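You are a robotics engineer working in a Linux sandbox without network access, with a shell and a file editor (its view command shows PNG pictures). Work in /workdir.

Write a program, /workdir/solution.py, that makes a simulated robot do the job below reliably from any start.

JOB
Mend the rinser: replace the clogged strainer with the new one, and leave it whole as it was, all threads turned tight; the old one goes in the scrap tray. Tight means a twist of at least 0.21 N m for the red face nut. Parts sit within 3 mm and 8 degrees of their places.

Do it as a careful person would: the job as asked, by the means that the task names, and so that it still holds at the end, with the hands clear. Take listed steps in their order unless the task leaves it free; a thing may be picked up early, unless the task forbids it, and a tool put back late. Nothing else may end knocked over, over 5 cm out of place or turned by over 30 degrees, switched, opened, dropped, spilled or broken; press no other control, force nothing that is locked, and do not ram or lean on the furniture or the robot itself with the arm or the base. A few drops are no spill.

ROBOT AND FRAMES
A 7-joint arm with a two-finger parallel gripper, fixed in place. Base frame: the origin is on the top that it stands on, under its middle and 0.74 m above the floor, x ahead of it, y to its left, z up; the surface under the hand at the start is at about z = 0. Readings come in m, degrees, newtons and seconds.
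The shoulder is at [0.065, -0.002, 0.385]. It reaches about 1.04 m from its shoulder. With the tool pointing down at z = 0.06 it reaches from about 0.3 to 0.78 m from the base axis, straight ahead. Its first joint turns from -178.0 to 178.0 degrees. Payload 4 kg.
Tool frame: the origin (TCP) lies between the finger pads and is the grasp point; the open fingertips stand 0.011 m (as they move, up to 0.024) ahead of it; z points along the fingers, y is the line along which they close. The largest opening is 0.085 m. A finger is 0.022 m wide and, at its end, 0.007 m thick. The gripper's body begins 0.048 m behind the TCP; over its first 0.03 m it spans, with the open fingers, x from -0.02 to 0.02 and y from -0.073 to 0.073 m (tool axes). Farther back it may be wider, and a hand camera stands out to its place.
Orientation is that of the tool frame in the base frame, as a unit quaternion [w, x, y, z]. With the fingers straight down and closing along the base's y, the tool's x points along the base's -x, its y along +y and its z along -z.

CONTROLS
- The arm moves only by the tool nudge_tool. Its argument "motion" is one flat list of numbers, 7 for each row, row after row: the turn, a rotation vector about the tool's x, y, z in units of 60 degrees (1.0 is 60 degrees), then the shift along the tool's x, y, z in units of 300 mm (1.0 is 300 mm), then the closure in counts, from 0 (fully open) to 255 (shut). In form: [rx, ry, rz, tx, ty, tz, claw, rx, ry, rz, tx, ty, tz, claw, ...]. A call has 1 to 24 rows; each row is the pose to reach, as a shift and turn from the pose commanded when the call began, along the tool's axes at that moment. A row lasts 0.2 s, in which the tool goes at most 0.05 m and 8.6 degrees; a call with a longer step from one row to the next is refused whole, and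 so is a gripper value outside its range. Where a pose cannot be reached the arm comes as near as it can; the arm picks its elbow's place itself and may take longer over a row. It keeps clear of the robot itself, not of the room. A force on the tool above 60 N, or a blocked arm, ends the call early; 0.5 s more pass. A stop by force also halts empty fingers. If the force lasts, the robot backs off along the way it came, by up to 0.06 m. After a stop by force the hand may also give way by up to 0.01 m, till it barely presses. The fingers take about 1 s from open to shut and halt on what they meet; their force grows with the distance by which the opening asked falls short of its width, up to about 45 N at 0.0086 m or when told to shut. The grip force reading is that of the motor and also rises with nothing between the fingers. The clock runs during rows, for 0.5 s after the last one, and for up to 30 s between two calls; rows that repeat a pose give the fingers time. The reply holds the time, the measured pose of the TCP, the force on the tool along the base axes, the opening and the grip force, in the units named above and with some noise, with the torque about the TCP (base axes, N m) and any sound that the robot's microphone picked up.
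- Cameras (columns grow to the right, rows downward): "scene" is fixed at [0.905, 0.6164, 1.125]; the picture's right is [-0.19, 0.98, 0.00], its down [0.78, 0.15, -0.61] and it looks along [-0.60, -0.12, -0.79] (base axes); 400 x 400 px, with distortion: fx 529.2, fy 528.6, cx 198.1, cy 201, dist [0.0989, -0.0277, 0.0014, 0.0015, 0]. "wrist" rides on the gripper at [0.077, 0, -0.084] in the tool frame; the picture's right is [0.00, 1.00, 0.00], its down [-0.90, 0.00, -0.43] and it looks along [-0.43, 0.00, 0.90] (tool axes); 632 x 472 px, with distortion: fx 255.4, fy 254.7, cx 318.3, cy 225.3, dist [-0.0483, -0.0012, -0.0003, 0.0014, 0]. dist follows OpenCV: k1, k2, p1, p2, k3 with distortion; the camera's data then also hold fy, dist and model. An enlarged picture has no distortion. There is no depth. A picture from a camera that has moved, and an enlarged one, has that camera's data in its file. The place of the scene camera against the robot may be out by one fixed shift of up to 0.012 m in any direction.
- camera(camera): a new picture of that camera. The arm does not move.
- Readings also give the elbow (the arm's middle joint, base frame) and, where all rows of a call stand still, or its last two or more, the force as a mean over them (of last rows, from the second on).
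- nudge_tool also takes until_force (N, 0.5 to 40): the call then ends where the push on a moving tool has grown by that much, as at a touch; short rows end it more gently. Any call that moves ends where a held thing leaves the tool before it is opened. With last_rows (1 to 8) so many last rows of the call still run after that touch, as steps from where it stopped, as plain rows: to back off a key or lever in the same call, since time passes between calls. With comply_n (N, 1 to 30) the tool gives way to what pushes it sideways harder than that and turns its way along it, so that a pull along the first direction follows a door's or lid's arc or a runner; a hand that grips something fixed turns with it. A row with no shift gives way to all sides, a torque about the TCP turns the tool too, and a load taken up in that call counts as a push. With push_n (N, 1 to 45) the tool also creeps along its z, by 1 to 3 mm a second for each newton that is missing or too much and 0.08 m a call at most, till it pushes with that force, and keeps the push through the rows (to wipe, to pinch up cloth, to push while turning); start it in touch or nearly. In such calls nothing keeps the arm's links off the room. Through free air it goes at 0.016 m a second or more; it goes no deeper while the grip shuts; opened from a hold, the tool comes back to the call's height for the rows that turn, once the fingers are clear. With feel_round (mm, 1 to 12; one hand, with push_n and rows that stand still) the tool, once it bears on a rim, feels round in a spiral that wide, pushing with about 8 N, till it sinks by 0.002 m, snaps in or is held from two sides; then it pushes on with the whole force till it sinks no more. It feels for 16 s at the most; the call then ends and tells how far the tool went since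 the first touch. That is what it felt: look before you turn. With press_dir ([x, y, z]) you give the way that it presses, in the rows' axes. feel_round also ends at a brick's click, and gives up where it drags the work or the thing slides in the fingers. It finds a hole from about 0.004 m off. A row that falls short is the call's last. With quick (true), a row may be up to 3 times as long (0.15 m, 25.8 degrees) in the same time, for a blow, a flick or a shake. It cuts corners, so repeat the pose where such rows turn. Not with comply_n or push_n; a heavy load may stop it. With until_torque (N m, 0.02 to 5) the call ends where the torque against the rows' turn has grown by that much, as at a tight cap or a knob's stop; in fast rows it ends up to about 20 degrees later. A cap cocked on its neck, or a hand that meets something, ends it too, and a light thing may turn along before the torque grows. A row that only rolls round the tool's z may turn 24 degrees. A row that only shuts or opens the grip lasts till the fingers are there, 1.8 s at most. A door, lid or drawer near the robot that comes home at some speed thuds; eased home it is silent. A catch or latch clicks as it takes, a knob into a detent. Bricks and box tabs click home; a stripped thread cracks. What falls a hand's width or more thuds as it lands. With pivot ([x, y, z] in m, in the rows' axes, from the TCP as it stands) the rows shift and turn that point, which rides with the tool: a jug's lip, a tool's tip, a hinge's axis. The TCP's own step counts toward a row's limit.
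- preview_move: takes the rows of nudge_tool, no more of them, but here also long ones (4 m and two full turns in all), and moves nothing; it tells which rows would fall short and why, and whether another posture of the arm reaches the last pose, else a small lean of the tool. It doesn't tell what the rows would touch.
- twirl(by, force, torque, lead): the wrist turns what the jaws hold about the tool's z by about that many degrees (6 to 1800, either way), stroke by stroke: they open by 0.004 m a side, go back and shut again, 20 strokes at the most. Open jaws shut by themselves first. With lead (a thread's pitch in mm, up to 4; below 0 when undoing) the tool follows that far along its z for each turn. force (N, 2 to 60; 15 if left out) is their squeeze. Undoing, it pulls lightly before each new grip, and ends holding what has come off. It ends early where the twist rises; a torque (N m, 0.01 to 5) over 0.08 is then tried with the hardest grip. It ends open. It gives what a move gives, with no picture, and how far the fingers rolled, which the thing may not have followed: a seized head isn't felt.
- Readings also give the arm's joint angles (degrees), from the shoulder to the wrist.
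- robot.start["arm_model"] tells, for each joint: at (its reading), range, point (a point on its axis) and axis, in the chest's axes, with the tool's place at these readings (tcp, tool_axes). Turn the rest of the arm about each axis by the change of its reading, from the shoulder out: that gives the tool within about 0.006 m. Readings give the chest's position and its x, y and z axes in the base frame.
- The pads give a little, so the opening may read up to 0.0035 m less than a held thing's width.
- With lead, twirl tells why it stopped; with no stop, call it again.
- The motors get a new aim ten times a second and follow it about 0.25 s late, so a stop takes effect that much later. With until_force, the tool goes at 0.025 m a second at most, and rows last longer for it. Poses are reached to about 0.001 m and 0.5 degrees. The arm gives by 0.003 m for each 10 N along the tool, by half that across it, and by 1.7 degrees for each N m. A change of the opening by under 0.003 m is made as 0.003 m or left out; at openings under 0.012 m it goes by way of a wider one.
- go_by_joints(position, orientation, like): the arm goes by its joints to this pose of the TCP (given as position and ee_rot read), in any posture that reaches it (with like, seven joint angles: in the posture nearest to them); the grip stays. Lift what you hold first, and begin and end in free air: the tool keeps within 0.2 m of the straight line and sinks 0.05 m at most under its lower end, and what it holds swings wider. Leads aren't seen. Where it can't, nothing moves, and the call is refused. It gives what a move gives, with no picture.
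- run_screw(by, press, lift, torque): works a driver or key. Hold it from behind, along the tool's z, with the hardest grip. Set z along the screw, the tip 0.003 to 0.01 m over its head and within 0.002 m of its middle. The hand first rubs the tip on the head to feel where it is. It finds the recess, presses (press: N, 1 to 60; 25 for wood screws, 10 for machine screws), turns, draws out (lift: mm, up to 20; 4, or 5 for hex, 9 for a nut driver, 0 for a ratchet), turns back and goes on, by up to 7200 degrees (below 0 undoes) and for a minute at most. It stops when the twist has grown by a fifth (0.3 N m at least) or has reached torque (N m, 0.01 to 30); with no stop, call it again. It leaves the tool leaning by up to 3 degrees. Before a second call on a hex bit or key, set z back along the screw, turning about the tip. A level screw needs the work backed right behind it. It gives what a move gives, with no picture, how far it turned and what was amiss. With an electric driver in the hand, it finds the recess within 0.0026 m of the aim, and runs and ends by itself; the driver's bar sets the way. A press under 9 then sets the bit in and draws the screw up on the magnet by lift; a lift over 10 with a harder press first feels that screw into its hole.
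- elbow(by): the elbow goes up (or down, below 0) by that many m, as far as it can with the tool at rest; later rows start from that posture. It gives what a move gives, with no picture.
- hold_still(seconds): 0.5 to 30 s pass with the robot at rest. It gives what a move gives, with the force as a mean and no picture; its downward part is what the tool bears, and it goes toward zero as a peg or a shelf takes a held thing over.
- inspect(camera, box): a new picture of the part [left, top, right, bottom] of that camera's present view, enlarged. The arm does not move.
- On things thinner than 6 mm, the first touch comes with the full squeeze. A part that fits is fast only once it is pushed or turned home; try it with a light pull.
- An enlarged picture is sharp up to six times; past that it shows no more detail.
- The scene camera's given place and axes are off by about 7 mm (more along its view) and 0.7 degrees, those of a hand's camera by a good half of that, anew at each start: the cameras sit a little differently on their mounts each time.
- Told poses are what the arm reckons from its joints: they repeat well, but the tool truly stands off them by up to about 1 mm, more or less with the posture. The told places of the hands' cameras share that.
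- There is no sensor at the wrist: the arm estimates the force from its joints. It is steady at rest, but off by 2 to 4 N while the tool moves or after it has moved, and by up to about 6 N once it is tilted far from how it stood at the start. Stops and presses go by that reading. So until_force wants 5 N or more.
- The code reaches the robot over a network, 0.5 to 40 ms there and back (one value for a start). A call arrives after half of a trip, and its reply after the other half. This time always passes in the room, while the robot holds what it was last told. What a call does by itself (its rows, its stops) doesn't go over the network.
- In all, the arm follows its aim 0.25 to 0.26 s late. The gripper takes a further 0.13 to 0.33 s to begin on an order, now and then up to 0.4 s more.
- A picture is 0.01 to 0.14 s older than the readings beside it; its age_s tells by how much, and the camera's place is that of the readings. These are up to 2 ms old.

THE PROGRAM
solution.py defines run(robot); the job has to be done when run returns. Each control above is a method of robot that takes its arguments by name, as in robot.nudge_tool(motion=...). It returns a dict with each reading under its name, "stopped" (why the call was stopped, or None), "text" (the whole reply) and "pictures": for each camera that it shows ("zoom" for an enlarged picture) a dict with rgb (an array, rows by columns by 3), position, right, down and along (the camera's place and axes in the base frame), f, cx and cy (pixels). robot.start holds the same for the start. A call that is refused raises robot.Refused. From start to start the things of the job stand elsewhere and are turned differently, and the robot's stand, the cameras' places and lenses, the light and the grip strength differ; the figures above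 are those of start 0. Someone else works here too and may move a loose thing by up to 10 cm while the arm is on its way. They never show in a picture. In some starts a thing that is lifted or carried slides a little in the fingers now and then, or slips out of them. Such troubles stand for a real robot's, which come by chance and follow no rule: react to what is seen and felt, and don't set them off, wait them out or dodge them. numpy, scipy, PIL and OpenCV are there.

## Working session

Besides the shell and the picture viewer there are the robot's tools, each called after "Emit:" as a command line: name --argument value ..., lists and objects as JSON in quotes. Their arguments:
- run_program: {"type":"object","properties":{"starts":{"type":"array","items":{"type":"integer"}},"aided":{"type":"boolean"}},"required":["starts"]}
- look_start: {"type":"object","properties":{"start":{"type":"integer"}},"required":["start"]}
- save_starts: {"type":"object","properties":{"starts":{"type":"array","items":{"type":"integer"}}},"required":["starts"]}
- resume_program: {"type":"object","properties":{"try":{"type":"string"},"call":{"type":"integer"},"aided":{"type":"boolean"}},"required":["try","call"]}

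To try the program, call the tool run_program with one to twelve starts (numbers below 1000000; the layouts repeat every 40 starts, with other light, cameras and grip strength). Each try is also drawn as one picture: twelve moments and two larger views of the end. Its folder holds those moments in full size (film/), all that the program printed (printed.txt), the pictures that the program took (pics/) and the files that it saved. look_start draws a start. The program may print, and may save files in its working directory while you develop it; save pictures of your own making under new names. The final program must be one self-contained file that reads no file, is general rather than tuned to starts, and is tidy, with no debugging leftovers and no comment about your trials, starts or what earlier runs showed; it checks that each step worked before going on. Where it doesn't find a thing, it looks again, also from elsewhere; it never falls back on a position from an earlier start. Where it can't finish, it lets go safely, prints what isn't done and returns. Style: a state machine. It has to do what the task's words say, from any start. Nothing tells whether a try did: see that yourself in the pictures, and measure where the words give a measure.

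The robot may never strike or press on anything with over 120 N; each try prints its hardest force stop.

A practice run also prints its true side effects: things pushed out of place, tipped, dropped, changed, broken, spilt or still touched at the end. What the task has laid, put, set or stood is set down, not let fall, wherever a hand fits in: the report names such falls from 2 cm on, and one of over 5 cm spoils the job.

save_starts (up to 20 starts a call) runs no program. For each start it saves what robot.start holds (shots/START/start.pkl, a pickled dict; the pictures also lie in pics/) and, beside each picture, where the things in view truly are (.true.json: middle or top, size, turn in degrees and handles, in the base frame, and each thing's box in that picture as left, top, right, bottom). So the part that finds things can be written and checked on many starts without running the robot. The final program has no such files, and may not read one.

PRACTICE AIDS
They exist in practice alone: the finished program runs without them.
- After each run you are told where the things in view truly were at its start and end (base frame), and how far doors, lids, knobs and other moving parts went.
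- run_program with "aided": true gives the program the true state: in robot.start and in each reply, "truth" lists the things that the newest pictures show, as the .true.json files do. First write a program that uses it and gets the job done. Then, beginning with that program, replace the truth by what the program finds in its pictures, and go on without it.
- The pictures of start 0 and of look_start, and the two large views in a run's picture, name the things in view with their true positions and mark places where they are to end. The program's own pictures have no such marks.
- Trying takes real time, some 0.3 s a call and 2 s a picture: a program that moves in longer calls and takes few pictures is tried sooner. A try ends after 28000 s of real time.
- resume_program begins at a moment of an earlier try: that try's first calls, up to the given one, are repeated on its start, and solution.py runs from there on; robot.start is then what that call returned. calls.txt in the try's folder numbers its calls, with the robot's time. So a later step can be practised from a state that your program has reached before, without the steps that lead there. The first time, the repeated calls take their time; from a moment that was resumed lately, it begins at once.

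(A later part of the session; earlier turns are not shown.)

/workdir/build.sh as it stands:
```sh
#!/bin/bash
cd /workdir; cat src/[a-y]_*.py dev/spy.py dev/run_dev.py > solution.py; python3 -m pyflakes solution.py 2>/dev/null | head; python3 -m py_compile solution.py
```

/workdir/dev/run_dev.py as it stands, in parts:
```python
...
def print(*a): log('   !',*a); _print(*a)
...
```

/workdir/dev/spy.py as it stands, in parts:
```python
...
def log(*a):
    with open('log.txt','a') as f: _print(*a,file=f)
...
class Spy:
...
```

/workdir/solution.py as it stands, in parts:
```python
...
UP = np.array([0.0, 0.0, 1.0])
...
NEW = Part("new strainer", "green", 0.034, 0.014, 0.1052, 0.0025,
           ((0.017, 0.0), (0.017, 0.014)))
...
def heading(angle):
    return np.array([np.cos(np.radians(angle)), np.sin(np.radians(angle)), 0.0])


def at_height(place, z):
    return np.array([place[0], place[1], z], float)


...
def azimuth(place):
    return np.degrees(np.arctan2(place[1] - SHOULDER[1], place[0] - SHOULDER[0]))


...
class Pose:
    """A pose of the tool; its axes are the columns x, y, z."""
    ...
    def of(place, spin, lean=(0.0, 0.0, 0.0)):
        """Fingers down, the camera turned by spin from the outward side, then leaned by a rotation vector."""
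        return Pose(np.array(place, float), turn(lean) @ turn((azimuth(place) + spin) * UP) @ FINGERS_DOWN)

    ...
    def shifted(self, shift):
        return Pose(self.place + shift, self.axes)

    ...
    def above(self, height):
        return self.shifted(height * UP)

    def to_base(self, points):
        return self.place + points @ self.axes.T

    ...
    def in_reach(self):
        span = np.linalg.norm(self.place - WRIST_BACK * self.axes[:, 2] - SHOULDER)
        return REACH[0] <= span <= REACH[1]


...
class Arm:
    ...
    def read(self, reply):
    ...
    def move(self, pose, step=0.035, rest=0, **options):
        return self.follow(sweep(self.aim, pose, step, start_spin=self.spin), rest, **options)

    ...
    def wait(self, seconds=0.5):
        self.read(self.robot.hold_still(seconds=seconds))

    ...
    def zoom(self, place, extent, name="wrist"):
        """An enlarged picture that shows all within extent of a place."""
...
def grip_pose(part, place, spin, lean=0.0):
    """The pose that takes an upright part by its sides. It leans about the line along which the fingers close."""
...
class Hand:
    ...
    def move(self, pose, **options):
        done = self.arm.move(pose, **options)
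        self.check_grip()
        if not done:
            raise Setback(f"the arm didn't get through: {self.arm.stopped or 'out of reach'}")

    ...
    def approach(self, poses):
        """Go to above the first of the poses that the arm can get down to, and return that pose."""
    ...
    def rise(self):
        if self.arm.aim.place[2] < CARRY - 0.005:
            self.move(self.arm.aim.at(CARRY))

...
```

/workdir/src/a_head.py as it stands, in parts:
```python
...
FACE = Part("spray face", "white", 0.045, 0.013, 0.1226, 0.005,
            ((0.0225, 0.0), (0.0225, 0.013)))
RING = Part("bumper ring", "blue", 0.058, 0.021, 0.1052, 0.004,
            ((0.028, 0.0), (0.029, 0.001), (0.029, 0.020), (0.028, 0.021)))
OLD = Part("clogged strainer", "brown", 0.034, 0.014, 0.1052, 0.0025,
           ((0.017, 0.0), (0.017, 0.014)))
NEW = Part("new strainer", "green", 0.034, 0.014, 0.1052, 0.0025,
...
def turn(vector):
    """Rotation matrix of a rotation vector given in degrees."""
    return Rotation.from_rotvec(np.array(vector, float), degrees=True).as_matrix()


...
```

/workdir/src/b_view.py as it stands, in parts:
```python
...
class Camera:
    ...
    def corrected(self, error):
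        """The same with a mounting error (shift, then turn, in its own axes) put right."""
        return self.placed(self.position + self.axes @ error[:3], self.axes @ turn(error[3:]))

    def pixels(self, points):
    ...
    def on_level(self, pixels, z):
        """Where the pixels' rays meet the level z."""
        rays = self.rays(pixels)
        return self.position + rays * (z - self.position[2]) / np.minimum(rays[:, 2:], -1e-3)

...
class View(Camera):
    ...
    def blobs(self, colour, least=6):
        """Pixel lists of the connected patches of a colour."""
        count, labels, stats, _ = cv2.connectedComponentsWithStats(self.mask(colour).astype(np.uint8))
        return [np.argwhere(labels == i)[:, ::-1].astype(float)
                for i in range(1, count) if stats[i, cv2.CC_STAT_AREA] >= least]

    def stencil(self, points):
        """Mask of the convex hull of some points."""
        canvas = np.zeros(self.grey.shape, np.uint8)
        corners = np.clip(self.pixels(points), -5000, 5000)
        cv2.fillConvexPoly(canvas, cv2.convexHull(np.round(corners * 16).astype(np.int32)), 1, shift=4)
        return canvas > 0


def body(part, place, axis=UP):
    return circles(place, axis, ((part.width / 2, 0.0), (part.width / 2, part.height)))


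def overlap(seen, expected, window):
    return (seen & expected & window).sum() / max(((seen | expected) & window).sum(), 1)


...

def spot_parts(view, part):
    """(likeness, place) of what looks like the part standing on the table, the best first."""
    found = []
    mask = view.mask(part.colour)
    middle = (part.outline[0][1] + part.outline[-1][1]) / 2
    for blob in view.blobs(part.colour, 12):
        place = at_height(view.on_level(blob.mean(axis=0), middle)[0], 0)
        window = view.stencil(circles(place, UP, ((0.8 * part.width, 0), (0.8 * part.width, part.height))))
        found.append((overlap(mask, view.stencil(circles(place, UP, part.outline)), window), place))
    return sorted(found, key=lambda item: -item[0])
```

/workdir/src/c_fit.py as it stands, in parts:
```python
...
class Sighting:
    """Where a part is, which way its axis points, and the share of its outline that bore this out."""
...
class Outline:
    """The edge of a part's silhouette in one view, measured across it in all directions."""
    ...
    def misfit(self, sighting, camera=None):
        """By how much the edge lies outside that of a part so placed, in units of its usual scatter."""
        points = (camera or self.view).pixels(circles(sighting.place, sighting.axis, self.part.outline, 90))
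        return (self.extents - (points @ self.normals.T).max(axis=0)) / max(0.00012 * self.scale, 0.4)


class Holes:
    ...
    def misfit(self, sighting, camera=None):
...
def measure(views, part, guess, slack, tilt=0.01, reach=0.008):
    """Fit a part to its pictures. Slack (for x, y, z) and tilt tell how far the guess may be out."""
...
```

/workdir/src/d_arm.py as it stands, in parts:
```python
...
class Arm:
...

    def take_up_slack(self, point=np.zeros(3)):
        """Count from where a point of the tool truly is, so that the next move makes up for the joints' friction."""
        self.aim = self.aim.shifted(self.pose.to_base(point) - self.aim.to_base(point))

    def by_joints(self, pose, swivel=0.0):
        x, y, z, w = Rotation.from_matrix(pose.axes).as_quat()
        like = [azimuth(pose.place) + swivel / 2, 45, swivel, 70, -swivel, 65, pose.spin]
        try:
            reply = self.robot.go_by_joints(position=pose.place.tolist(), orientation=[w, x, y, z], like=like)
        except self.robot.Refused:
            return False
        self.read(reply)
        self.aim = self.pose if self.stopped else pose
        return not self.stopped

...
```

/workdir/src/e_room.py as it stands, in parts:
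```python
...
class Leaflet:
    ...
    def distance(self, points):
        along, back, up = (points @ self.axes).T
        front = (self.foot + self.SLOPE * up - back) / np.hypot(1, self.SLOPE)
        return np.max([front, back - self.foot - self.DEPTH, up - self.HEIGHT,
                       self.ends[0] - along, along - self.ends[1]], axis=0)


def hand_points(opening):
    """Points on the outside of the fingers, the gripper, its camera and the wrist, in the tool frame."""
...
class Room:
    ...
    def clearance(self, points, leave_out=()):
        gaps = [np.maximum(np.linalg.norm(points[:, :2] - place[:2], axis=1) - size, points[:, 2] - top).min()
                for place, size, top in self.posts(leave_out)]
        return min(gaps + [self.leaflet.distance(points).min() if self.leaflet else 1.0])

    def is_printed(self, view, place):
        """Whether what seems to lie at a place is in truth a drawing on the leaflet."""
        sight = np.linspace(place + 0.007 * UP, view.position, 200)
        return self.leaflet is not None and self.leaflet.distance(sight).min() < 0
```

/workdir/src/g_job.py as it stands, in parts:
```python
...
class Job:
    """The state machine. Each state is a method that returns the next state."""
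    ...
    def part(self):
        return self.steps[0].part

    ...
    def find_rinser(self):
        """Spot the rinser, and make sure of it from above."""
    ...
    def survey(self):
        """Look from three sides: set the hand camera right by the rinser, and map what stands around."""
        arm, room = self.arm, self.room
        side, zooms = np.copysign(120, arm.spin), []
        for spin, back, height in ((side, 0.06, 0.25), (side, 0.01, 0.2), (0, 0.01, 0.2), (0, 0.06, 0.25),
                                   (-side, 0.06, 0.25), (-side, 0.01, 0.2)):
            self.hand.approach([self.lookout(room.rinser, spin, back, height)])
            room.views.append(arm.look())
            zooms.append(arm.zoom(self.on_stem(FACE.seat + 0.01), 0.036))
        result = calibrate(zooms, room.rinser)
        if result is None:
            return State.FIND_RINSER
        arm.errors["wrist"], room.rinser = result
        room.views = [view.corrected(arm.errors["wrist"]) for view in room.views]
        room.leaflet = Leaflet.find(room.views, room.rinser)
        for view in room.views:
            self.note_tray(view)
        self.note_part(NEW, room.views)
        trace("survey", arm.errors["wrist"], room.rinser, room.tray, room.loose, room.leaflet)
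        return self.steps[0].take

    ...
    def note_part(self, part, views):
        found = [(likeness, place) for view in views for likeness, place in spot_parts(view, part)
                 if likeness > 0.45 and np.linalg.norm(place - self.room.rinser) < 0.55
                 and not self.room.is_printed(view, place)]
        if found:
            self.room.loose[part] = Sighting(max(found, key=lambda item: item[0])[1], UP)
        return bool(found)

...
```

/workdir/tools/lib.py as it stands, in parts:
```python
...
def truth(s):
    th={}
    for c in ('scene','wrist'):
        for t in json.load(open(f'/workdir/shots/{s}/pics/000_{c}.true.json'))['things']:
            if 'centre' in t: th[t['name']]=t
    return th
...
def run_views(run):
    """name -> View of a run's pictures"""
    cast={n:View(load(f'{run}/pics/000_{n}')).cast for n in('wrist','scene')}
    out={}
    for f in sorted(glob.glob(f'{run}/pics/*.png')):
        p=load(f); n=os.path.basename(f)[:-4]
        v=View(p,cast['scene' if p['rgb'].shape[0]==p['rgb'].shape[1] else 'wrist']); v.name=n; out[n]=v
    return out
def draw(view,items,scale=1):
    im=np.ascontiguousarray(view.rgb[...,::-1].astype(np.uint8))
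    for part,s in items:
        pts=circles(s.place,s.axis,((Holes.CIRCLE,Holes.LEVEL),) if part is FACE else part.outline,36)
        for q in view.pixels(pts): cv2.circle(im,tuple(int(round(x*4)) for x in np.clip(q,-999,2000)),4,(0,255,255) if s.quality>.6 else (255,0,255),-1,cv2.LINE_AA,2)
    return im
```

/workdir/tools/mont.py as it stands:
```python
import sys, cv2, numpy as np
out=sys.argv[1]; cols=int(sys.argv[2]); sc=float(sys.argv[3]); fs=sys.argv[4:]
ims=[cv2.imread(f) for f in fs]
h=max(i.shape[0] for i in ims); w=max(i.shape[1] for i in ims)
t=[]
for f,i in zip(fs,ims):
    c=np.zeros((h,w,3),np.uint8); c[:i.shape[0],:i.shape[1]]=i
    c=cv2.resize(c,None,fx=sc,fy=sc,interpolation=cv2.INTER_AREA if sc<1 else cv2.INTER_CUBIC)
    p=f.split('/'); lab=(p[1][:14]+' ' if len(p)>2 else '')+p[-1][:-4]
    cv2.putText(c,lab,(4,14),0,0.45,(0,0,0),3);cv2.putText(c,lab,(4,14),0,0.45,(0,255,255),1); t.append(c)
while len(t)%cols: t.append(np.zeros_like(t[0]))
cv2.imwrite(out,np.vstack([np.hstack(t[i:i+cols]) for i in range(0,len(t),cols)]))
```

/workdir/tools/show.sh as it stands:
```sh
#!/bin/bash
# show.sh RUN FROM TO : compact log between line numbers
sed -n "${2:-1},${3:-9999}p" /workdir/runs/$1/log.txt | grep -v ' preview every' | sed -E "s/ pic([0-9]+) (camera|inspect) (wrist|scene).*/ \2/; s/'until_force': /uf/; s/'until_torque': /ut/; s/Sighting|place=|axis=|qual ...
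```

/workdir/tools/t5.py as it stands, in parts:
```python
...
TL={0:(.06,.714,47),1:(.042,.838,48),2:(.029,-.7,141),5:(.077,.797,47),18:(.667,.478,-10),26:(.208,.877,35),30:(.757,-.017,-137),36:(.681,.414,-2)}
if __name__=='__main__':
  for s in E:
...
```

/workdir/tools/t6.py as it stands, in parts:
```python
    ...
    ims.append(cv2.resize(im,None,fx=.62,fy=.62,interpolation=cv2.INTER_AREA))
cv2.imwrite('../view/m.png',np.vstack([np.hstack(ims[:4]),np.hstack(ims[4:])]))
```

```bash
cd /workdir && tools/show.sh 016_start0 72 180 150 | grep -v '>' | awk '{printf "%s\n",$0}' | sed -E 's/ Tz=[-0-9.]+//; s/ j3=[-0-9]+//' | cut -c1-135 | head -95; ls runs/016_start0/pics | grep zoom.png | tr '\n' ' '
```

```text
#68 nudge12 t=110.4 [0.255 0.594 0.1712] sp=120 F=[0.9, 0.2, 1.1] op=0.0276 
#69 nudge1 t=111.6 [0.254 0.5937 0.1714] sp=120 F=[-0.4, 0.1, 1.6] op=0.0384 
#70 nudge12 t=115.5 [0.2541 0.5939 0.1712] sp=-120 F=[-0.2, 0.1, 2.0] op=0.0384 
#71 nudge1 t=116.3 [0.254 0.5939 0.1706] sp=-120 F=[-0.1, 0.3, 2.1] op=0.0384 
#72 nudge1 t=117.8 [0.2544 0.5942 0.1708] sp=-120 F=[1.1, 1.7, 2.4] op=0.0276 
#73 nudge12 t=122.0 [0.255 0.5942 0.1718] sp=120 F=[2.4, -1.5, 3.2] op=0.0276 
#74 nudge1 t=123.2 [0.2535 0.5943 0.1715] sp=120 F=[-0.1, 0.0, 1.1] op=0.0384 
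#75 nudge12 t=127.2 [0.2534 0.5948 0.1717] sp=-120 F=[0.9, 0.2, 1.2] op=0.0384 
#76 nudge1 t=128.0 [0.2549 0.5926 0.1708] sp=-120 F=[0.7, 0.9, 1.0] op=0.0384 
#77 nudge1 t=129.3 [0.2555 0.593 0.1722] sp=-120 F=[3.1, 1.2, 3.0] op=0.0276 
#78 nudge12 t=133.3 [0.2536 0.5932 0.1727] sp=120 F=[-1.5, 2.6, -0.5] op=0.0276 
#79 nudge7 {uf7} t=135.3 [0.2548 0.5928 0.1846] sp=120 F=[-0.3, 0.4, -1.2] op=0.0276 
#80 nudge1 t=136.0 [0.254 0.5928 0.1995] sp=120 F=[-0.1, 0.7, -0.8] op=0.0276 
#82 nudge7 t=138.0 [0.2124 0.4692 0.1998] sp=135 F=[2.1, 0.1, 0.6] op=0.0276 
#83 camera
#84 nudge4 t=139.4 [0.2123 0.4698 0.0636] sp=135 F=[-0.2, -0.3, 1.2] op=0.0276 
#85 inspect
#86 hold_ {'seconds': 0.5} t=140.6 [0.2126 0.4695 0.0641] sp=135 F=[-0.2, -0.3, 1.2] op=0.0276 
#87 nudge1 t=141.3 [0.2133 0.4685 0.048 ] sp=135 F=[-0.7, 0.5, 1.9] op=0.0276 
#88 nudge12 {uf5} t=144.3 [0.2134 0.4694 0.0296] sp=135 F=[-0.8, 0.7, 2.6] op=0.0276 STOP in row 12: the force on the tool changed by a
#89 nudge1 t=145.6 [0.2134 0.4693 0.0295] sp=135 F=[-0.6, 0.7, 2.0] op=0.0424 
#90 nudge2 t=146.6 [0.2139 0.4687 0.0695] sp=135 F=[-0.3, 1.2, 0.0] op=0.0424 
#92 nudge23 t=151.7 [0.2546 0.5941 0.1988] sp=-0 ln=[-0.5 -0.1] F=[0.7, -1.3, 1.3] op=0.0764 
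#93 nudge15 {uf10} t=155.3 [0.2538 0.5928 0.1284] sp=-0 ln=[-0.6 0. ] F=[0.1, 0.4, 2.2] op=0.0764 
#94 nudge1 t=156.0 [0.2545 0.5939 0.1289] sp=-0 ln=[-0.5 -0.1] F=[-0.3, 0.3, 1.6] op=0.0764 
#95 nudge1 t=157.8 [0.2545 0.5937 0.1297] sp=-0 F=[0.4, 0.5, 1.6] op=0.0576 
#96 nudge10 {uf15} t=160.4 [0.254 0.5938 0.1773] sp=-0 F=[0.2, 1.0, -1.2] op=0.0576 
#97 nudge1 t=161.1 [0.2544 0.594 0.2012] sp=-0 F=[-0.9, 0.8, 0.5] op=0.0576 
#99 nudge18 t=165.3 [0.1383 0.5358 0.2012] sp=105 F=[0.5, 1.3, 1.0] op=0.0576 
#100 camera
#101 nudge5 t=166.9 [0.1376 0.5342 0.0591] sp=104 ln=[-0.1 -0.5] F=[0.0, 0.2, 0.7] op=0.0576 
#102 inspect
#103 hold_ {'seconds': 0.5} t=168.4 [0.1379 0.5344 0.0591] sp=104 F=[0.2, 0.2, 0.8] op=0.0576 
#104 nudge1 t=169.2 [0.1398 0.5355 0.0433] sp=105 ln=[-0.3 1.1] F=[0.3, 0.9, 0.8] op=0.0576 
#105 nudge12 {uf5} t=172.1 [0.1397 0.5352 0.0257] sp=105 ln=[-0.3 1. ] F=[-0.1, 0.4, 2.2] op=0.0576 STOP in row 12: the force on the to
#106 nudge1 t=173.2 [0.1397 0.5352 0.0257] sp=105 ln=[-0.3 0.9] F=[0.0, 0.7, 1.7] op=0.072 
#107 nudge2 t=174.2 [0.1397 0.5353 0.0661] sp=105 ln=[-0.2 1. ] F=[0.0, 1.6, 1.0] op=0.072 
#109 nudge21 t=178.9 [0.2544 0.5943 0.1992] sp=-0 F=[-0.1, 0.0, 1.2] op=0.052 
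#110 nudge14 {uf10} t=182.3 [0.254 0.5929 0.1306] sp=-0 F=[0.3, 1.0, 0.9] op=0.052 
#111 nudge1 t=183.0 [0.2533 0.5942 0.132 ] sp=-0 F=[0.6, 1.0, 0.5] op=0.052 
#112 nudge1 t=185.0 [0.2537 0.5942 0.132 ] sp=-0 F=[1.3, 0.5, 0.6] op=0.034 
#113 nudge10 {uf15} t=187.6 [0.2535 0.5943 0.1797] sp=-0 F=[0.5, -0.5, -0.7] op=0.034 
#114 nudge1 t=188.3 [0.2535 0.5939 0.2004] sp=-0 F=[-0.9, 1.3, 1.1] op=0.034 
#116 nudge12 t=191.3 [0.0632 0.3903 0.2014] sp=-0 F=[0.5, 1.0, 1.3] op=0.034 
#117 camera
#118 nudge4 t=192.7 [0.0609 0.388 0.0658] sp=-0 F=[-0.3, 0.1, 2.1] op=0.034 
#119 inspect
#120 hold_ {'seconds': 0.5} t=194.3 [0.0608 0.3879 0.0662] sp=-0 F=[-0.3, 0.3, 2.0] op=0.034 
#121 nudge1 t=195.1 [0.0607 0.388 0.0483] sp=-0 ln=[-0.5 0.3] F=[0.0, -0.4, 1.8] op=0.034 
#122 nudge12 {uf5} t=197.7 [0.0609 0.388 0.0314] sp=-0 F=[-0.4, 0.7, 2.7] op=0.034 STOP in row 11: the force on the tool changed by as 
#123 nudge1 t=198.9 [0.0609 0.388 0.0313] sp=-0 F=[-0.2, 0.8, 2.1] op=0.0488 
#124 nudge2 t=199.8 [0.0613 0.3885 0.0713] sp=0 F=[0.6, 0.9, 0.6] op=0.0488 
#126 nudge19 t=204.2 [0.269 0.725 0.2005] sp=15 ln=[10.2 -0.3] F=[0.2, 0.1, 0.9] op=0.0528 
#127 camera
#128 inspect
#129 nudge24 {uf10} t=209.8 [0.2691 0.7235 0.085 ] sp=15 ln=[10.2 -0.3] F=[0.4, 0.1, 1.7] op=0.0528 
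#130 nudge4 {uf10} t=211.2 [0.2692 0.7238 0.0656] sp=15 ln=[10.2 -0.4] F=[-0.3, 0.5, 2.8] op=0.0528 
#131 inspect
#132 nudge9 {uf10} t=213.6 [0.27 0.7225 0.0242] sp=15 ln=[10.2 -0.3] F=[0.9, 0.6, 2.9] op=0.0528 
#133 nudge1 t=215.1 [0.27 0.7226 0.0246] sp=15 ln=[10.2 -0.4] F=[0.9, 0.5, 3.0] op=0.0336 
#134 nudge6 t=216.9 [0.2686 0.7216 0.1994] sp=15 ln=[10.2 -0.3] F=[0.5, 0.3, 1.5] op=0.0336 
#136 nudge9 t=219.3 [0.2391 0.5472 0.1993] sp=-0 ln=[ 9.8 -3.4] F=[0.9, 0.6, 0.6] op=0.0336 
#137 nudge2 t=220.2 [0.239 0.548 0.1855] sp=0 ln=[ 9.7 -3.4] F=[0.5, 0.4, 0.9] op=0.0336 
#138 inspect
#139 inspect
#140 hold_ {'seconds': 0.5} t=221.4 [0.239 0.5481 0.1857] sp=0 ln=[ 9.7 -3.4] F=[0.5, 0.4, 0.9] op=0.0336 
#141 nudge2 t=222.4 [0.2529 0.5911 0.1858] sp=-0 ln=[ 8.5 -1.8] F=[-0.1, -0.5, 0.7] op=0.0336 
#142 nudge2 t=223.3 [0.2545 0.5921 0.1811] sp=-0 ln=[ 8.7 -1.8] F=[0.0, -0.3, 1.7] op=0.0336 
#143 inspect
#144 hold_ {'seconds': 0.5} t=224.4 [0.2546 0.5922 0.1813] sp=-0 ln=[ 8.7 -1.9] F=[0.0, -0.3, 1.8] op=0.0336 
#145 nudge1 t=225.2 [0.2537 0.591 0.1776] sp=-0 ln=[ 8.6 -2. ] F=[0.6, 0.2, 2.0] op=0.0336 
#146 nudge1 t=225.9 [0.2547 0.5921 0.1756] sp=-0 ln=[ 8.7 -1.8] F=[0.6, 0.3, 2.6] op=0.0336 
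#147 nudge24 {uf6} t=227.4 [0.2543 0.5922 0.1723] sp=-0 ln=[ 8.7 -1.8] F=[1.1, -0.1, 3.2] op=0.0336 STOP in row 5: the force on the to
#148 nudge23 {uf6} t=228.7 [0.2542 0.5921 0.1722] sp=-0 ln=[ 8.7 -1.8] F=[1.0, -0.2, 3.1] op=0.0336 STOP in row 4: the force on the to
#149 nudge3 {'push_n': 10, 'feel_round': 3, 'press_dir': [-0.1528674141615985, 0.017458217193583578, 0.9880924877459434]} t=236.2 [0.25
#150 nudge2 {uf6} t=237.2 [0.2539 0.591 0.1304] sp=0 ln=[ 8.8 -2. ] F=[0.8, -2.3, 5.8] op=0.0331 
#151 nudge1 t=238.7 [0.2538 0.5908 0.1304] sp=0 ln=[ 8.6 -1.9] F=[0.8, -0.5, 1.4] op=0.048 
#152 inspect
#153 nudge3 t=239.9 [0.2544 0.5918 0.2005] sp=0 ln=[ 8.7 -1.9] F=[0.5, -1.0, 1.0] op=0.048 
#155 nudge19 t=245.2 [0.1385 0.5345 0.1996] sp=105 F=[0.8, 0.4, 1.3] op=0.076 
#156 camera
007_zoom.png 012_zoom.png 016_zoom.png 021_zoom.png 025_zoom.png 030_zoom.png 107_zoom.png 127_zoom.png 146_zoom.png 156_zoom.png 160_zoom.png 167_zoom.png 168_zoom.png 173_zoom.png 183_zoom.png 
```

```bash
cd /workdir && python3 tools/mont.py view/m.png 4 0.62 runs/016_start0/pics/{107,127,146,160,167,168,173,183}_zoom.png; ls runs/016_start0/pics | grep png | sed -n '16,34p' | tr '\n' ' '
```

```text
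105_wrist.png 107_zoom.png 125_wrist.png 127_zoom.png 144_wrist.png 146_zoom.png 155_wrist.png 156_zoom.png 160_zoom.png 167_zoom.png 168_zoom.png 173_zoom.png 183_zoom.png 187_wrist.png 189_wrist.png 190_scene.png 194_wrist.png 198_wrist.png 204_wrist.png 
```

View /workdir/view/m.png

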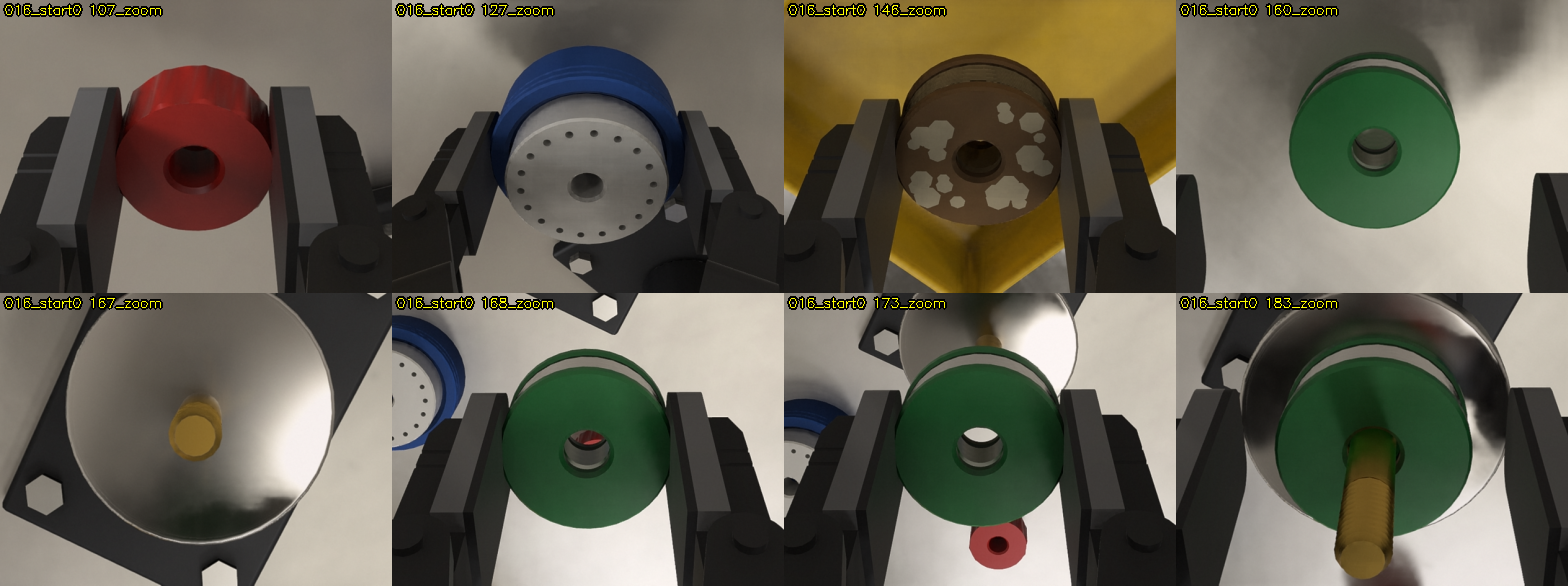

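```bash
cd /workdir && python3 - <<'E'
p='/workdir/src/b_view.py'; s=open(p).read()
a=s.index('def spot_parts')
s=s[:a]+'''def spot_parts(view, part):
    """(likeness, place) of what looks like the part standing on the table, the best first."""
    found = []
    for blob in view.blobs(part.colour, 12):
        filled = view.hull(blob)
        if len(blob) > 0.25 * filled.sum():
            place = at_height(view.on_level(np.argwhere(filled).mean(axis=0)[::-1], part.height / 2)[0], 0)
            found.append((overlap(filled, view.stencil(body(part, place)), True), place))
    return sorted(found, key=lambda item: -item[0])
'''
a=s.index('    def stencil'); b=s.index('\n\ndef body')
s=s[:a]+'''    def hull(self, pixels):
        """Mask of the convex hull of some pixels."""
        canvas = np.zeros(self.grey.shape, np.uint8)
        corners = np.round(np.clip(pixels, -5000, 5000) * 16).astype(np.int32)
        return cv2.fillConvexPoly(canvas, cv2.convexHull(corners), 1, shift=4) > 0

    def stencil(self, points):
        return self.hull(self.pixels(points))
'''+s[b:]
open(p,'w').write(s)
p='/workdir/src/e_room.py'; s=open(p).read()
a=s.index('    def is_printed')
s=s[:a]+'''    def hides(self, view, place):
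        """Whether the leaflet or the rinser is in the way, so that what seems to lie at a place is a part of them."""
        sight = np.linspace(place + 0.007 * UP, view.position, 200)
        on_rinser = (np.linalg.norm(sight[:, :2] - self.rinser[:2], axis=1) < 0.022) & (sight[:, 2] < 0.15)
        return on_rinser.any() or (self.leaflet is not None and self.leaflet.distance(sight).min() < 0)
'''
open(p,'w').write(s)
E
sed -i 's/is_printed/hides/' src/g_job.py tools/t6.py
cat > dev/exp1.py <<'E'


def trace(*a): pass
def run(robot):
    job=Job(robot); arm,hand,room=job.arm,job.hand,job.room
    job.find_rinser(); job.survey()
    log('err',arm.errors['wrist'].tolist(),room.rinser.tolist())
    c=room.rinser; rad=heading(azimuth(c)); tan=np.cross(UP,rad)
    def e(tag): d=(arm.pose.place-arm.aim.place)*1e3; out.append(f'{tag}({d@rad:.1f},{d@tan:.1f},{d[2]:.1f})')
    for spin in (0,120):
        out=[]
        P=Pose.of(at_height(c,.215),spin)
        arm.move(P.shifted(-.045*P.axes[:,0])); arm.move(P); e('lat')
        for i in range(3): arm.wait(); e('w')
        for i in range(4): arm.move(arm.aim.above(-.003)); e('dn')
        for i in range(2): arm.move(arm.aim.above(-.006),.002,until_force=8); e('slow')
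        log(spin,*out); out=[]
        for d,n in ((tan,'t+'),(-tan,'t-'),(rad,'r+'),(-rad,'r-')):
            for i in range(3): arm.move(arm.aim.shifted(d*.0004)); e(n)
        log(spin,*out); out=[]
        for k in range(3):
            arm.move(P.shifted(-.045*P.axes[:,0])); arm.move(P,.012,rest=3); e('|lat')
            arm.move(arm.aim.above(-.01),.002,rest=3); e('dn')
            arm.move(arm.aim.above(-.01),.001); e('dn1')
        log(spin,*out)
    if NEW in room.loose:
        n=room.loose[NEW].place
        for spin,lean in ((0,20),(30,10),(-60,0),(60,0),(120,0),(-120,0)):
            g=grip_pose(NEW,n,spin,lean)
            if g.in_reach() and room.clearance(np.vstack([g.above(h).to_base(hand_points(.085)) for h in (.03,.06,.1)]),[NEW])>.008:
                hand.approach([g])
                for h in (.08,.03): hand.move(g.above(h),rest=2); arm.zoom(n+.007*UP,.03)
                hand.rise()
E
cat src/[a-y]_*.py dev/spy.py dev/exp1.py > solution.py
```

```text
(no output)
```

Emit:
run_program --starts '[9,14,32]'

```text
start 9: the program ran to its end; ended at 128 s after 111 calls; force stops 0; side effects: none; picture: runs/017_start9/film.png
truly, at the start (base frame, m): new strainer middle [0.55, 0.159, 0.007], turned 59.0 degrees; blue bumper ring middle [0.523, 0.042, 0.116], turned -135.0 degrees; white spray face middle [0.523, 0.042, 0.129], turned -135.0 degrees; red face nut middle [0.523, 0.042, 0.144], turned -135.0 degrees; scrap tray top [0.714, 0.247, 0.004], turned -135.0 degrees; leaflet middle [0.605, -0.144, 0.133], turned -146.0 degrees
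truly, at the end (base frame, m): new strainer middle [0.55, 0.159, 0.007], turned 59.0 degrees; blue bumper ring middle [0.523, 0.042, 0.116], turned -135.0 degrees; white spray face middle [0.523, 0.042, 0.129], turned -135.0 degrees; red face nut middle [0.523, 0.042, 0.144], turned -135.0 degrees; scrap tray top [0.714, 0.247, 0.004], turned -135.0 degrees; scrap tray middle [0.714, 0.247, 0.013], turned -135.0 degrees; leaflet middle [0.605, -0.144, 0.133], turned -146.0 degrees

start 14: the program ran to its end; ended at 155 s after 133 calls; force stops 0; side effects: none; picture: runs/017_start14/film.png
truly, at the start (base frame, m): new strainer middle [0.114, 0.547, 0.007], turned 151.0 degrees; blue bumper ring middle [0.219, 0.629, 0.116], turned 45.0 degrees; white spray face middle [0.219, 0.629, 0.129], turned 45.0 degrees; red face nut middle [0.219, 0.629, 0.144], turned 45.0 degrees; scrap tray top [0.028, 0.424, 0.004], turned 45.0 degrees
truly, at the end (base frame, m): new strainer middle [0.114, 0.547, 0.007], turned 151.0 degrees; blue bumper ring middle [0.219, 0.629, 0.116], turned 45.0 degrees; white spray face middle [0.219, 0.629, 0.129], turned 45.0 degrees; red face nut middle [0.219, 0.629, 0.144], turned 45.0 degrees; scrap tray top [0.028, 0.424, 0.004], turned 45.0 degrees; leaflet middle [-0.021, 0.703, 0.133], turned 50.0 degrees; scrap tray middle [0.028, 0.424, 0.013], turned 45.0 degrees

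start 32: the program ran to its end; ended at 164 s after 140 calls; force stops 0; side effects: none; picture: runs/017_start32/film.png
truly, at the start (base frame, m): new strainer middle [0.617, 0.205, 0.007], turned -176.0 degrees; blue bumper ring middle [0.55, 0.34, 0.116], turned 0.0 degrees; white spray face middle [0.55, 0.34, 0.129], turned 0.0 degrees; red face nut middle [0.55, 0.34, 0.144], turned 0.0 degrees; scrap tray top [0.27, 0.33, 0.004], turned 0.0 degrees; scrap tray middle [0.27, 0.33, 0.013], turned 0.0 degrees; leaflet middle [0.635, 0.542, 0.133], turned -8.0 degrees
truly, at the end (base frame, m): new strainer middle [0.617, 0.205, 0.007], turned -176.0 degrees; blue bumper ring middle [0.55, 0.34, 0.116], turned 0.0 degrees; white spray face middle [0.55, 0.34, 0.129], turned 0.0 degrees; red face nut middle [0.55, 0.34, 0.144], turned 0.0 degrees; scrap tray top [0.27, 0.33, 0.004], turned 0.0 degrees; leaflet middle [0.635, 0.542, 0.133], turned -8.0 degrees; scrap tray middle [0.27, 0.33, 0.013], turned 0.0 degrees
```

```bash
cd /workdir; for s in 9 14 32; do tail -6 runs/017_start$s/log.txt | sed 's/-0.0/0/g; s/0\.\([0-9]\)/.\1/g'; done
```

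```text
0 lat(-.7,.4,.2) w(-.1,-.1,-.2) w(.0,-.1,-.1) w(-.1,-.1,-.1) dn(-.2,.0,-.1) dn(.1,.1,.5) dn(.0,0,.2) dn(-.5,.4,-.1) slow(-.2,.5,-.6) slow(-.1,.4,.3)
0 t+(-.1,.1,.3) t+(0,-.4,.4) t+(.7,.2,.3) t-(.6,.7,.2) t-(-.1,.0,.3) t-(0,.4,.3) r+(-.5,.5,.3) r+(-.1,.0,.5) r+(-.7,.0,.3) r-(-.2,.0,.4) r-(-.9,.1,-.2) r-(-.1,.3,.2)
0 |lat(.0,.2,.2) dn(.2,.1,.2) dn1(.1,.4,.2) |lat(-.5,-.1,-.2) dn(.0,0,.2) dn1(.0,.1,.1) |lat(-.3,.2,.3) dn(-.1,.2,.3) dn1(-.2,.4,.3)
120 lat(-.1,-.3,-.2) w(.0,0,-.3) w(.0,0,-.2) w(.0,0,-.2) dn(-.1,-.2,.7) dn(-.2,.4,.2) dn(-.4,.3,.0) dn(-.3,.2,.4) slow(-.2,.1,.5) slow(-.1,.1,-.5)
120 t+(.0,-.3,-.2) t+(.0,-.7,-.2) t+(-.4,.1,-.2) t-(-.3,.5,-.1) t-(-.1,-.2,-.2) t-(0,.3,-.3) r+(-.4,.3,-.2) r+(-.8,.3,-.2) r+(-.3,-.3,-.4) r-(.1,-.2,-.5) r-(-.4,.2,-.3) r-(.0,.1,-.3)
120 |lat(-.5,.3,.3) dn(-.3,.1,.2) dn1(-.6,.1,.2) |lat(-.2,.0,.5) dn(-.4,.1,.6) dn1(-.1,.7,.2) |lat(-.5,.3,.2) dn(-.3,-.3,.1) dn1(-.1,.2,.2)
0 lat(.4,-.2,.3) w(.0,-.2,.2) w(.0,-.2,.2) w(.0,-.2,.2) dn(.2,-.5,-.3) dn(.4,-.6,.5) dn(.3,.5,.0) dn(.7,-.5,.3) slow(.1,0,.4) slow(.6,-.1,.2)
0 t+(.6,-.5,.3) t+(.0,.2,.4) t+(.2,-.4,.5) t-(.1,.0,.4) t-(.1,.4,.4) t-(.8,-.1,.2) r+(.4,0,.3) r+(.1,.0,.3) r+(1.1,-.5,.5) r-(-.4,-.1,.0) r-(.2,-.2,.3) r-(.5,-.2,.2)
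0 |lat(.3,-.4,-.1) dn(.8,-.4,.8) dn1(.4,-.4,.2) |lat(-.5,-.2,-.1) dn(.4,-.2,.4) dn1(.0,-.5,.5) |lat(-.3,-.1,-.1) dn(.5,-.1,.2) dn1(.1,-.4,.1)
120 lat(.0,-.5,.6) w(.4,-.4,.3) w(.4,-.4,.4) w(.4,-.4,.4) dn(.1,-.5,-.4) dn(.1,-.3,.3) dn(.3,-.2,.0) dn(.3,-.5,-.3) slow(.4,-.2,.1) slow(.9,-.2,.0)
120 t+(.8,-.5,.4) t+(.3,-.2,.4) t+(.3,-.7,.4) t-(.3,-.3,.3) t-(.3,.1,.3) t-(.8,-.1,.3) r+(-.1,-.2,.3) r+(.2,.1,.3) r+(-.2,-.1,.6) r-(.2,-.1,.5) r-(.6,-.1,.5) r-(1.0,-.1,.5)
120 |lat(.6,-.3,.6) dn(.4,-.4,.1) dn1(.4,-.6,.8) |lat(.2,-.8,.3) dn(.3,-.2,.8) dn1(.4,-.2,-.1) |lat(.3,-.2,.2) dn(.3,-.5,.7) dn1(.7,-.4,.7)
0 lat(-.4,-.1,.3) w(-.2,0,.8) w(-.3,.1,.7) w(-.3,.1,.8) dn(-.2,.1,.4) dn(.2,.2,.4) dn(.3,.2,.3) dn(.2,-.1,1.2) slow(.6,-.4,.6) slow(.3,.4,.8)
0 t+(.4,-.1,1.2) t+(.1,.5,.8) t+(.1,.0,1.1) t-(.1,.4,1.0) t-(.5,-.4,1.0) t-(.5,.1,.9) r+(.1,.1,1.0) r+(.5,.5,1.1) r+(.2,.6,1.1) r-(.6,.6,1.2) r-(.2,.1,1.1) r-(.8,.2,.8)
0 |lat(-.4,.3,.7) dn(-.1,-.1,.5) dn1(.5,-.3,1.1) |lat(.5,0,1.1) dn(.3,.0,.9) dn1(.6,-.4,.3) |lat(.3,.0,.2) dn(.4,-.3,1.4) dn1(.6,-.1,.1)
120 lat(.5,-.7,.6) w(.2,-.2,1.1) w(.2,-.2,1.1) w(.2,-.2,1.1) dn(.1,-.1,.6) dn(.1,-.1,.6) dn(.4,-.2,.4) dn(.2,-.2,1.0) slow(-.1,-.5,.7) slow(.1,.3,1.0)
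120 t+(.2,-.5,1.1) t+(0,.0,1.1) t+(.0,-.5,1.3) t-(.0,-.1,1.2) t-(.0,.3,1.2) t-(.3,-.3,1.2) r+(-.2,-.3,1.1) r+(.3,.2,1.1) r+(-.1,.1,1.1) r-(.3,.1,1.2) r-(.7,.1,1.2) r-(.5,-.2,1.1)
120 |lat(.4,.3,.6) dn(.6,.0,.6) dn1(.5,-.4,.8) |lat(.2,-.2,.6) dn(.6,-.4,.6) dn1(.1,-.5,.7) |lat(-.2,0,1.0) dn(.4,.2,.7) dn1(.2,-.4,.9)
```

```bash
cd /workdir/tools && cat > shape.py <<'E'
from lib import *
from dataclasses import replace
from scipy.sparse import lil_matrix
from scipy.optimize._numdiff import approx_derivative
def fit_shape(part,make,g0,gs,items):
    """items: (view, guess Sighting, sigma3, tiltsigma). make(g)->outline"""
    cl=[]
    for v,s,sg,ts in items:
        a=measure([v],part,s,np.maximum(sg*3,.002),max(ts,.01)); 
        if a.quality>.6: cl.append((Outline(v,part,a,.001),s,sg,ts))
    G=len(g0)
    def blk(g,y,c):
        o,s,sg,ts=c; o.part=replace(part,outline=make((g0+g*gs)*1e-3))
        return np.r_[o.misfit(Sighting(s.place+y[:3]*sg,turn(y[3:]*ts)@s.axis))*.5,y]
    res=lambda x: np.concatenate([blk(x[:G],x[G+6*i:G+6*i+6],c) for i,c in enumerate(cl)]+[x[:G]])
    x=np.zeros(G+6*len(cl)); S=lil_matrix((len(res(x)),len(x))); S[:,:G]=1; a=0
    for i,c in enumerate(cl): n=len(c[0].extents)+6; S[a:a+n,G+6*i:G+6*i+6]=1; a+=n
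    for it in range(8):
        r=res(x); J=approx_derivative(res,x,method='2-point',abs_step=1e-3,sparsity=S).toarray(); w=np.where(np.concatenate([np.r_[np.ones(len(c[0].extents)),np.zeros(6)] for c in cl]+[np.zeros(G)])>0,1/np.sqrt(1+(r/1.)**2),1)
        x-=np.linalg.lstsq(J*w[:,None],r*w,rcond=None)[0]
    print(len(cl),'of',len(items),'shape',(g0+x[:G]*gs).round(2),'med res',np.median(abs(r)).round(2))
    Y=x[G:].reshape(-1,6); print('  offsets z',np.round([y[2]*c[2][2]*1e3 for y,c in zip(Y,cl)],1))
    return Y
if __name__=='__main__':
    items=[]
    for s in (9,14,32):
        run=f'/workdir/runs/017_start{s}'; V=run_views(run); l=open(run+'/log.txt').readline(); err=np.array(json.loads(l[4:l.index(']')+1]))
        n=at_height(truth(s)['new strainer']['centre'],0)
        zs=[v.corrected(err) for k,v in V.items() if 'zoom' in k][6:]
        P=np.array([measure([v],NEW,Sighting(n,UP),np.array([.003,.003,.00001])).place for v in zs]); p=P.mean(0); print(s,((p-n)*1e3).round(1),(P.std(0)*1e3).round(2))
        items+=[(v,Sighting(p,UP),np.array([.0007,.0007,.0005]),.01) for v in zs]
    fit_shape(NEW,lambda g:((g[0]-g[1],0),(g[0],g[1]),(g[2],.014-g[3]),(g[2]-g[3],.014)),np.array([17,.4,17,.4]),np.array([1,.5,1,.5]),items)
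    fit_shape(NEW,lambda g:((g[0]-g[1],0),(g[0],g[1]),(g[0],.014-g[1]),(g[0]-g[1],.014)),np.array([17,.4]),np.array([1,.5]),items)
E
python3 shape.py
```

```text
9 [ 0.9  0.1 -0. ] [0.16 0.14 0.  ]
14 [-0.5  0.2 -0. ] [0.11 0.26 0.  ]
32 [ 0.2  0.7 -0. ] [0.23 0.17 0.  ]
26 of 26 shape [16.86  0.03 16.93  1.1 ] med res 0.08
  offsets z [ 0.1 -0.2  0.1 -0.4  0.  -0.1 -0.1 -0.1 -0.  -0.2 -0.1 -0.2  0.1 -0.   0.   0.   0.  -0.   0.1 -0.1  0.2 -0.1  0.1 -0.2  0.   0.1]
26 of 26 shape [16.86  0.65] med res 0.09
  offsets z [ 0.1 -0.2  0.1 -0.5  0.1 -0.2 -0.1 -0.2 -0.  -0.3 -0.1 -0.3  0.1 -0.1  0.  -0.1  0.  -0.1  0.1 -0.2  0.2 -0.2  0.1 -0.3  0.  -0. ]
```

```bash
cd /workdir/tools && cat > t7.py <<'E'
from shape import *
items=[]
for s in (9,14,32):
    run=f'/workdir/runs/017_start{s}'; V=run_views(run); l=open(run+'/log.txt').readline(); err=np.array(json.loads(l[4:l.index(']')+1])); c=np.array(json.loads(l[l.index(']')+1:]))
    for v in [v.corrected(err) for k,v in V.items() if 'zoom' in k][:6]:
        f=measure([v],FACE,Sighting(at_height(c,FACE.seat),UP),.001,reach=.002)
        items.append((v,Sighting(f.place+(RING.seat-FACE.seat)*UP,UP),np.array([.0001,.0001,.0001]),.01))
Y=fit_shape(RING,lambda g:((g[0]-g[1],g[4]),(g[0],g[4]+g[1]),(g[2],.021-g[3]),(g[2]-g[3],.021)),np.array([29,1,29,1,0]),np.array([1,1,1,1,1.]),items)
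for v,s,_,_ in items[:6]: a=measure([v],RING,s,.002,3); print(((a.place-s.place)*1e3).round(1),round(a.tilt,1),round(a.quality,2))
cv2.imwrite('../view/m.png',np.hstack([draw(v,[(RING,s)]) for v,s,_,_ in (items[0],items[2])]))
E
python3 t7.py
```

```text
18 of 18 shape [28.93  0.27 28.97  1.85 -0.73] med res 0.17
  offsets z [ 0.   0.  -0.   0.1 -0.  -0.  -0.  -0.  -0.   0.1 -0.  -0.1 -0.  -0.1  0.   0.1  0.   0. ]
[ 0.2  0.  -0.8] 0.8 0.81
[ 0.2  0.1 -1. ] 0.5 0.8
[-0.1  0.2 -1.2] 0.5 0.92
[ 0.4 -0.2 -0.4] 1.6 0.96
[ 0.1 -0.2 -1.2] 0.6 0.78
[-0.  -0.1 -1.1] 0.3 0.81
```

View /workdir/view/m.png

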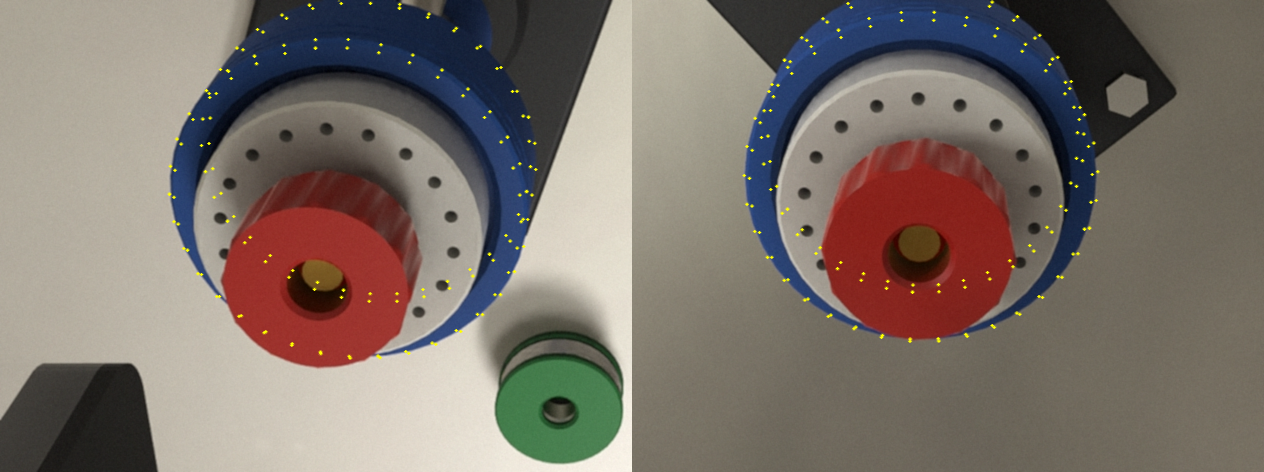

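```bash
cd /workdir && python3 - <<'E'
p='/workdir/src/a_head.py'; s=open(p).read()
s=s.replace('((0.028, 0.0), (0.029, 0.001), (0.029, 0.020), (0.028, 0.021))','((0.0289, -0.0002), (0.029, 0.0195), (0.0274, 0.021))')
s=s.replace('((0.017, 0.0), (0.017, 0.014))','((0.0162, 0.0), (0.01688, 0.0007), (0.01688, 0.0133), (0.0162, 0.014))')
open(p,'w').write(s)
p='/workdir/src/d_arm.py'; s=open(p).read()
a=s.index('    def take_up_slack'); b=s.index('    def by_joints')
s=s[:a]+'''    def take_up_slack(self, point=np.zeros(3)):
        """Let the next move make up for how far a point of the tool is off its aim, less what is chance friction."""
        off = self.pose.to_base(point) - self.aim.to_base(point)
        self.aim = self.aim.shifted(off - np.clip(0.6 * off, -0.0005, 0.0005))

'''+s[b:]
open(p,'w').write(s)
p='/workdir/src/g_job.py'; s=open(p).read()
s=s.replace('trace("survey", arm.errors["wrist"], room.rinser, room.tray, room.loose, room.leaflet)','trace("survey", arm.errors["wrist"].tolist(), room.rinser.tolist(), room.tray, [v.place for v in room.loose.values()], room.leaflet is not None)')
open(p,'w').write(s)
E
cat > dev/run_dev.py <<'E'


def _f(x):
    if isinstance(x,Sighting): return f'<{(x.place*1e3).round(1)} {np.degrees(x.axis[:2]).round(1)}{"v" if x.axis[2]<0 else ""} q{x.quality:.2f}>'
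    return str(x).replace('\n',' ').replace('array','').replace('np.float64','')[:330]
def trace(*a): log('   >',*[_f(x) for x in a])
def print(*a): log('   !',*a); _print(*a)
def run(robot):
    Job(Spy(robot)).run()
E
./build.sh
```

```text
(no output)
```

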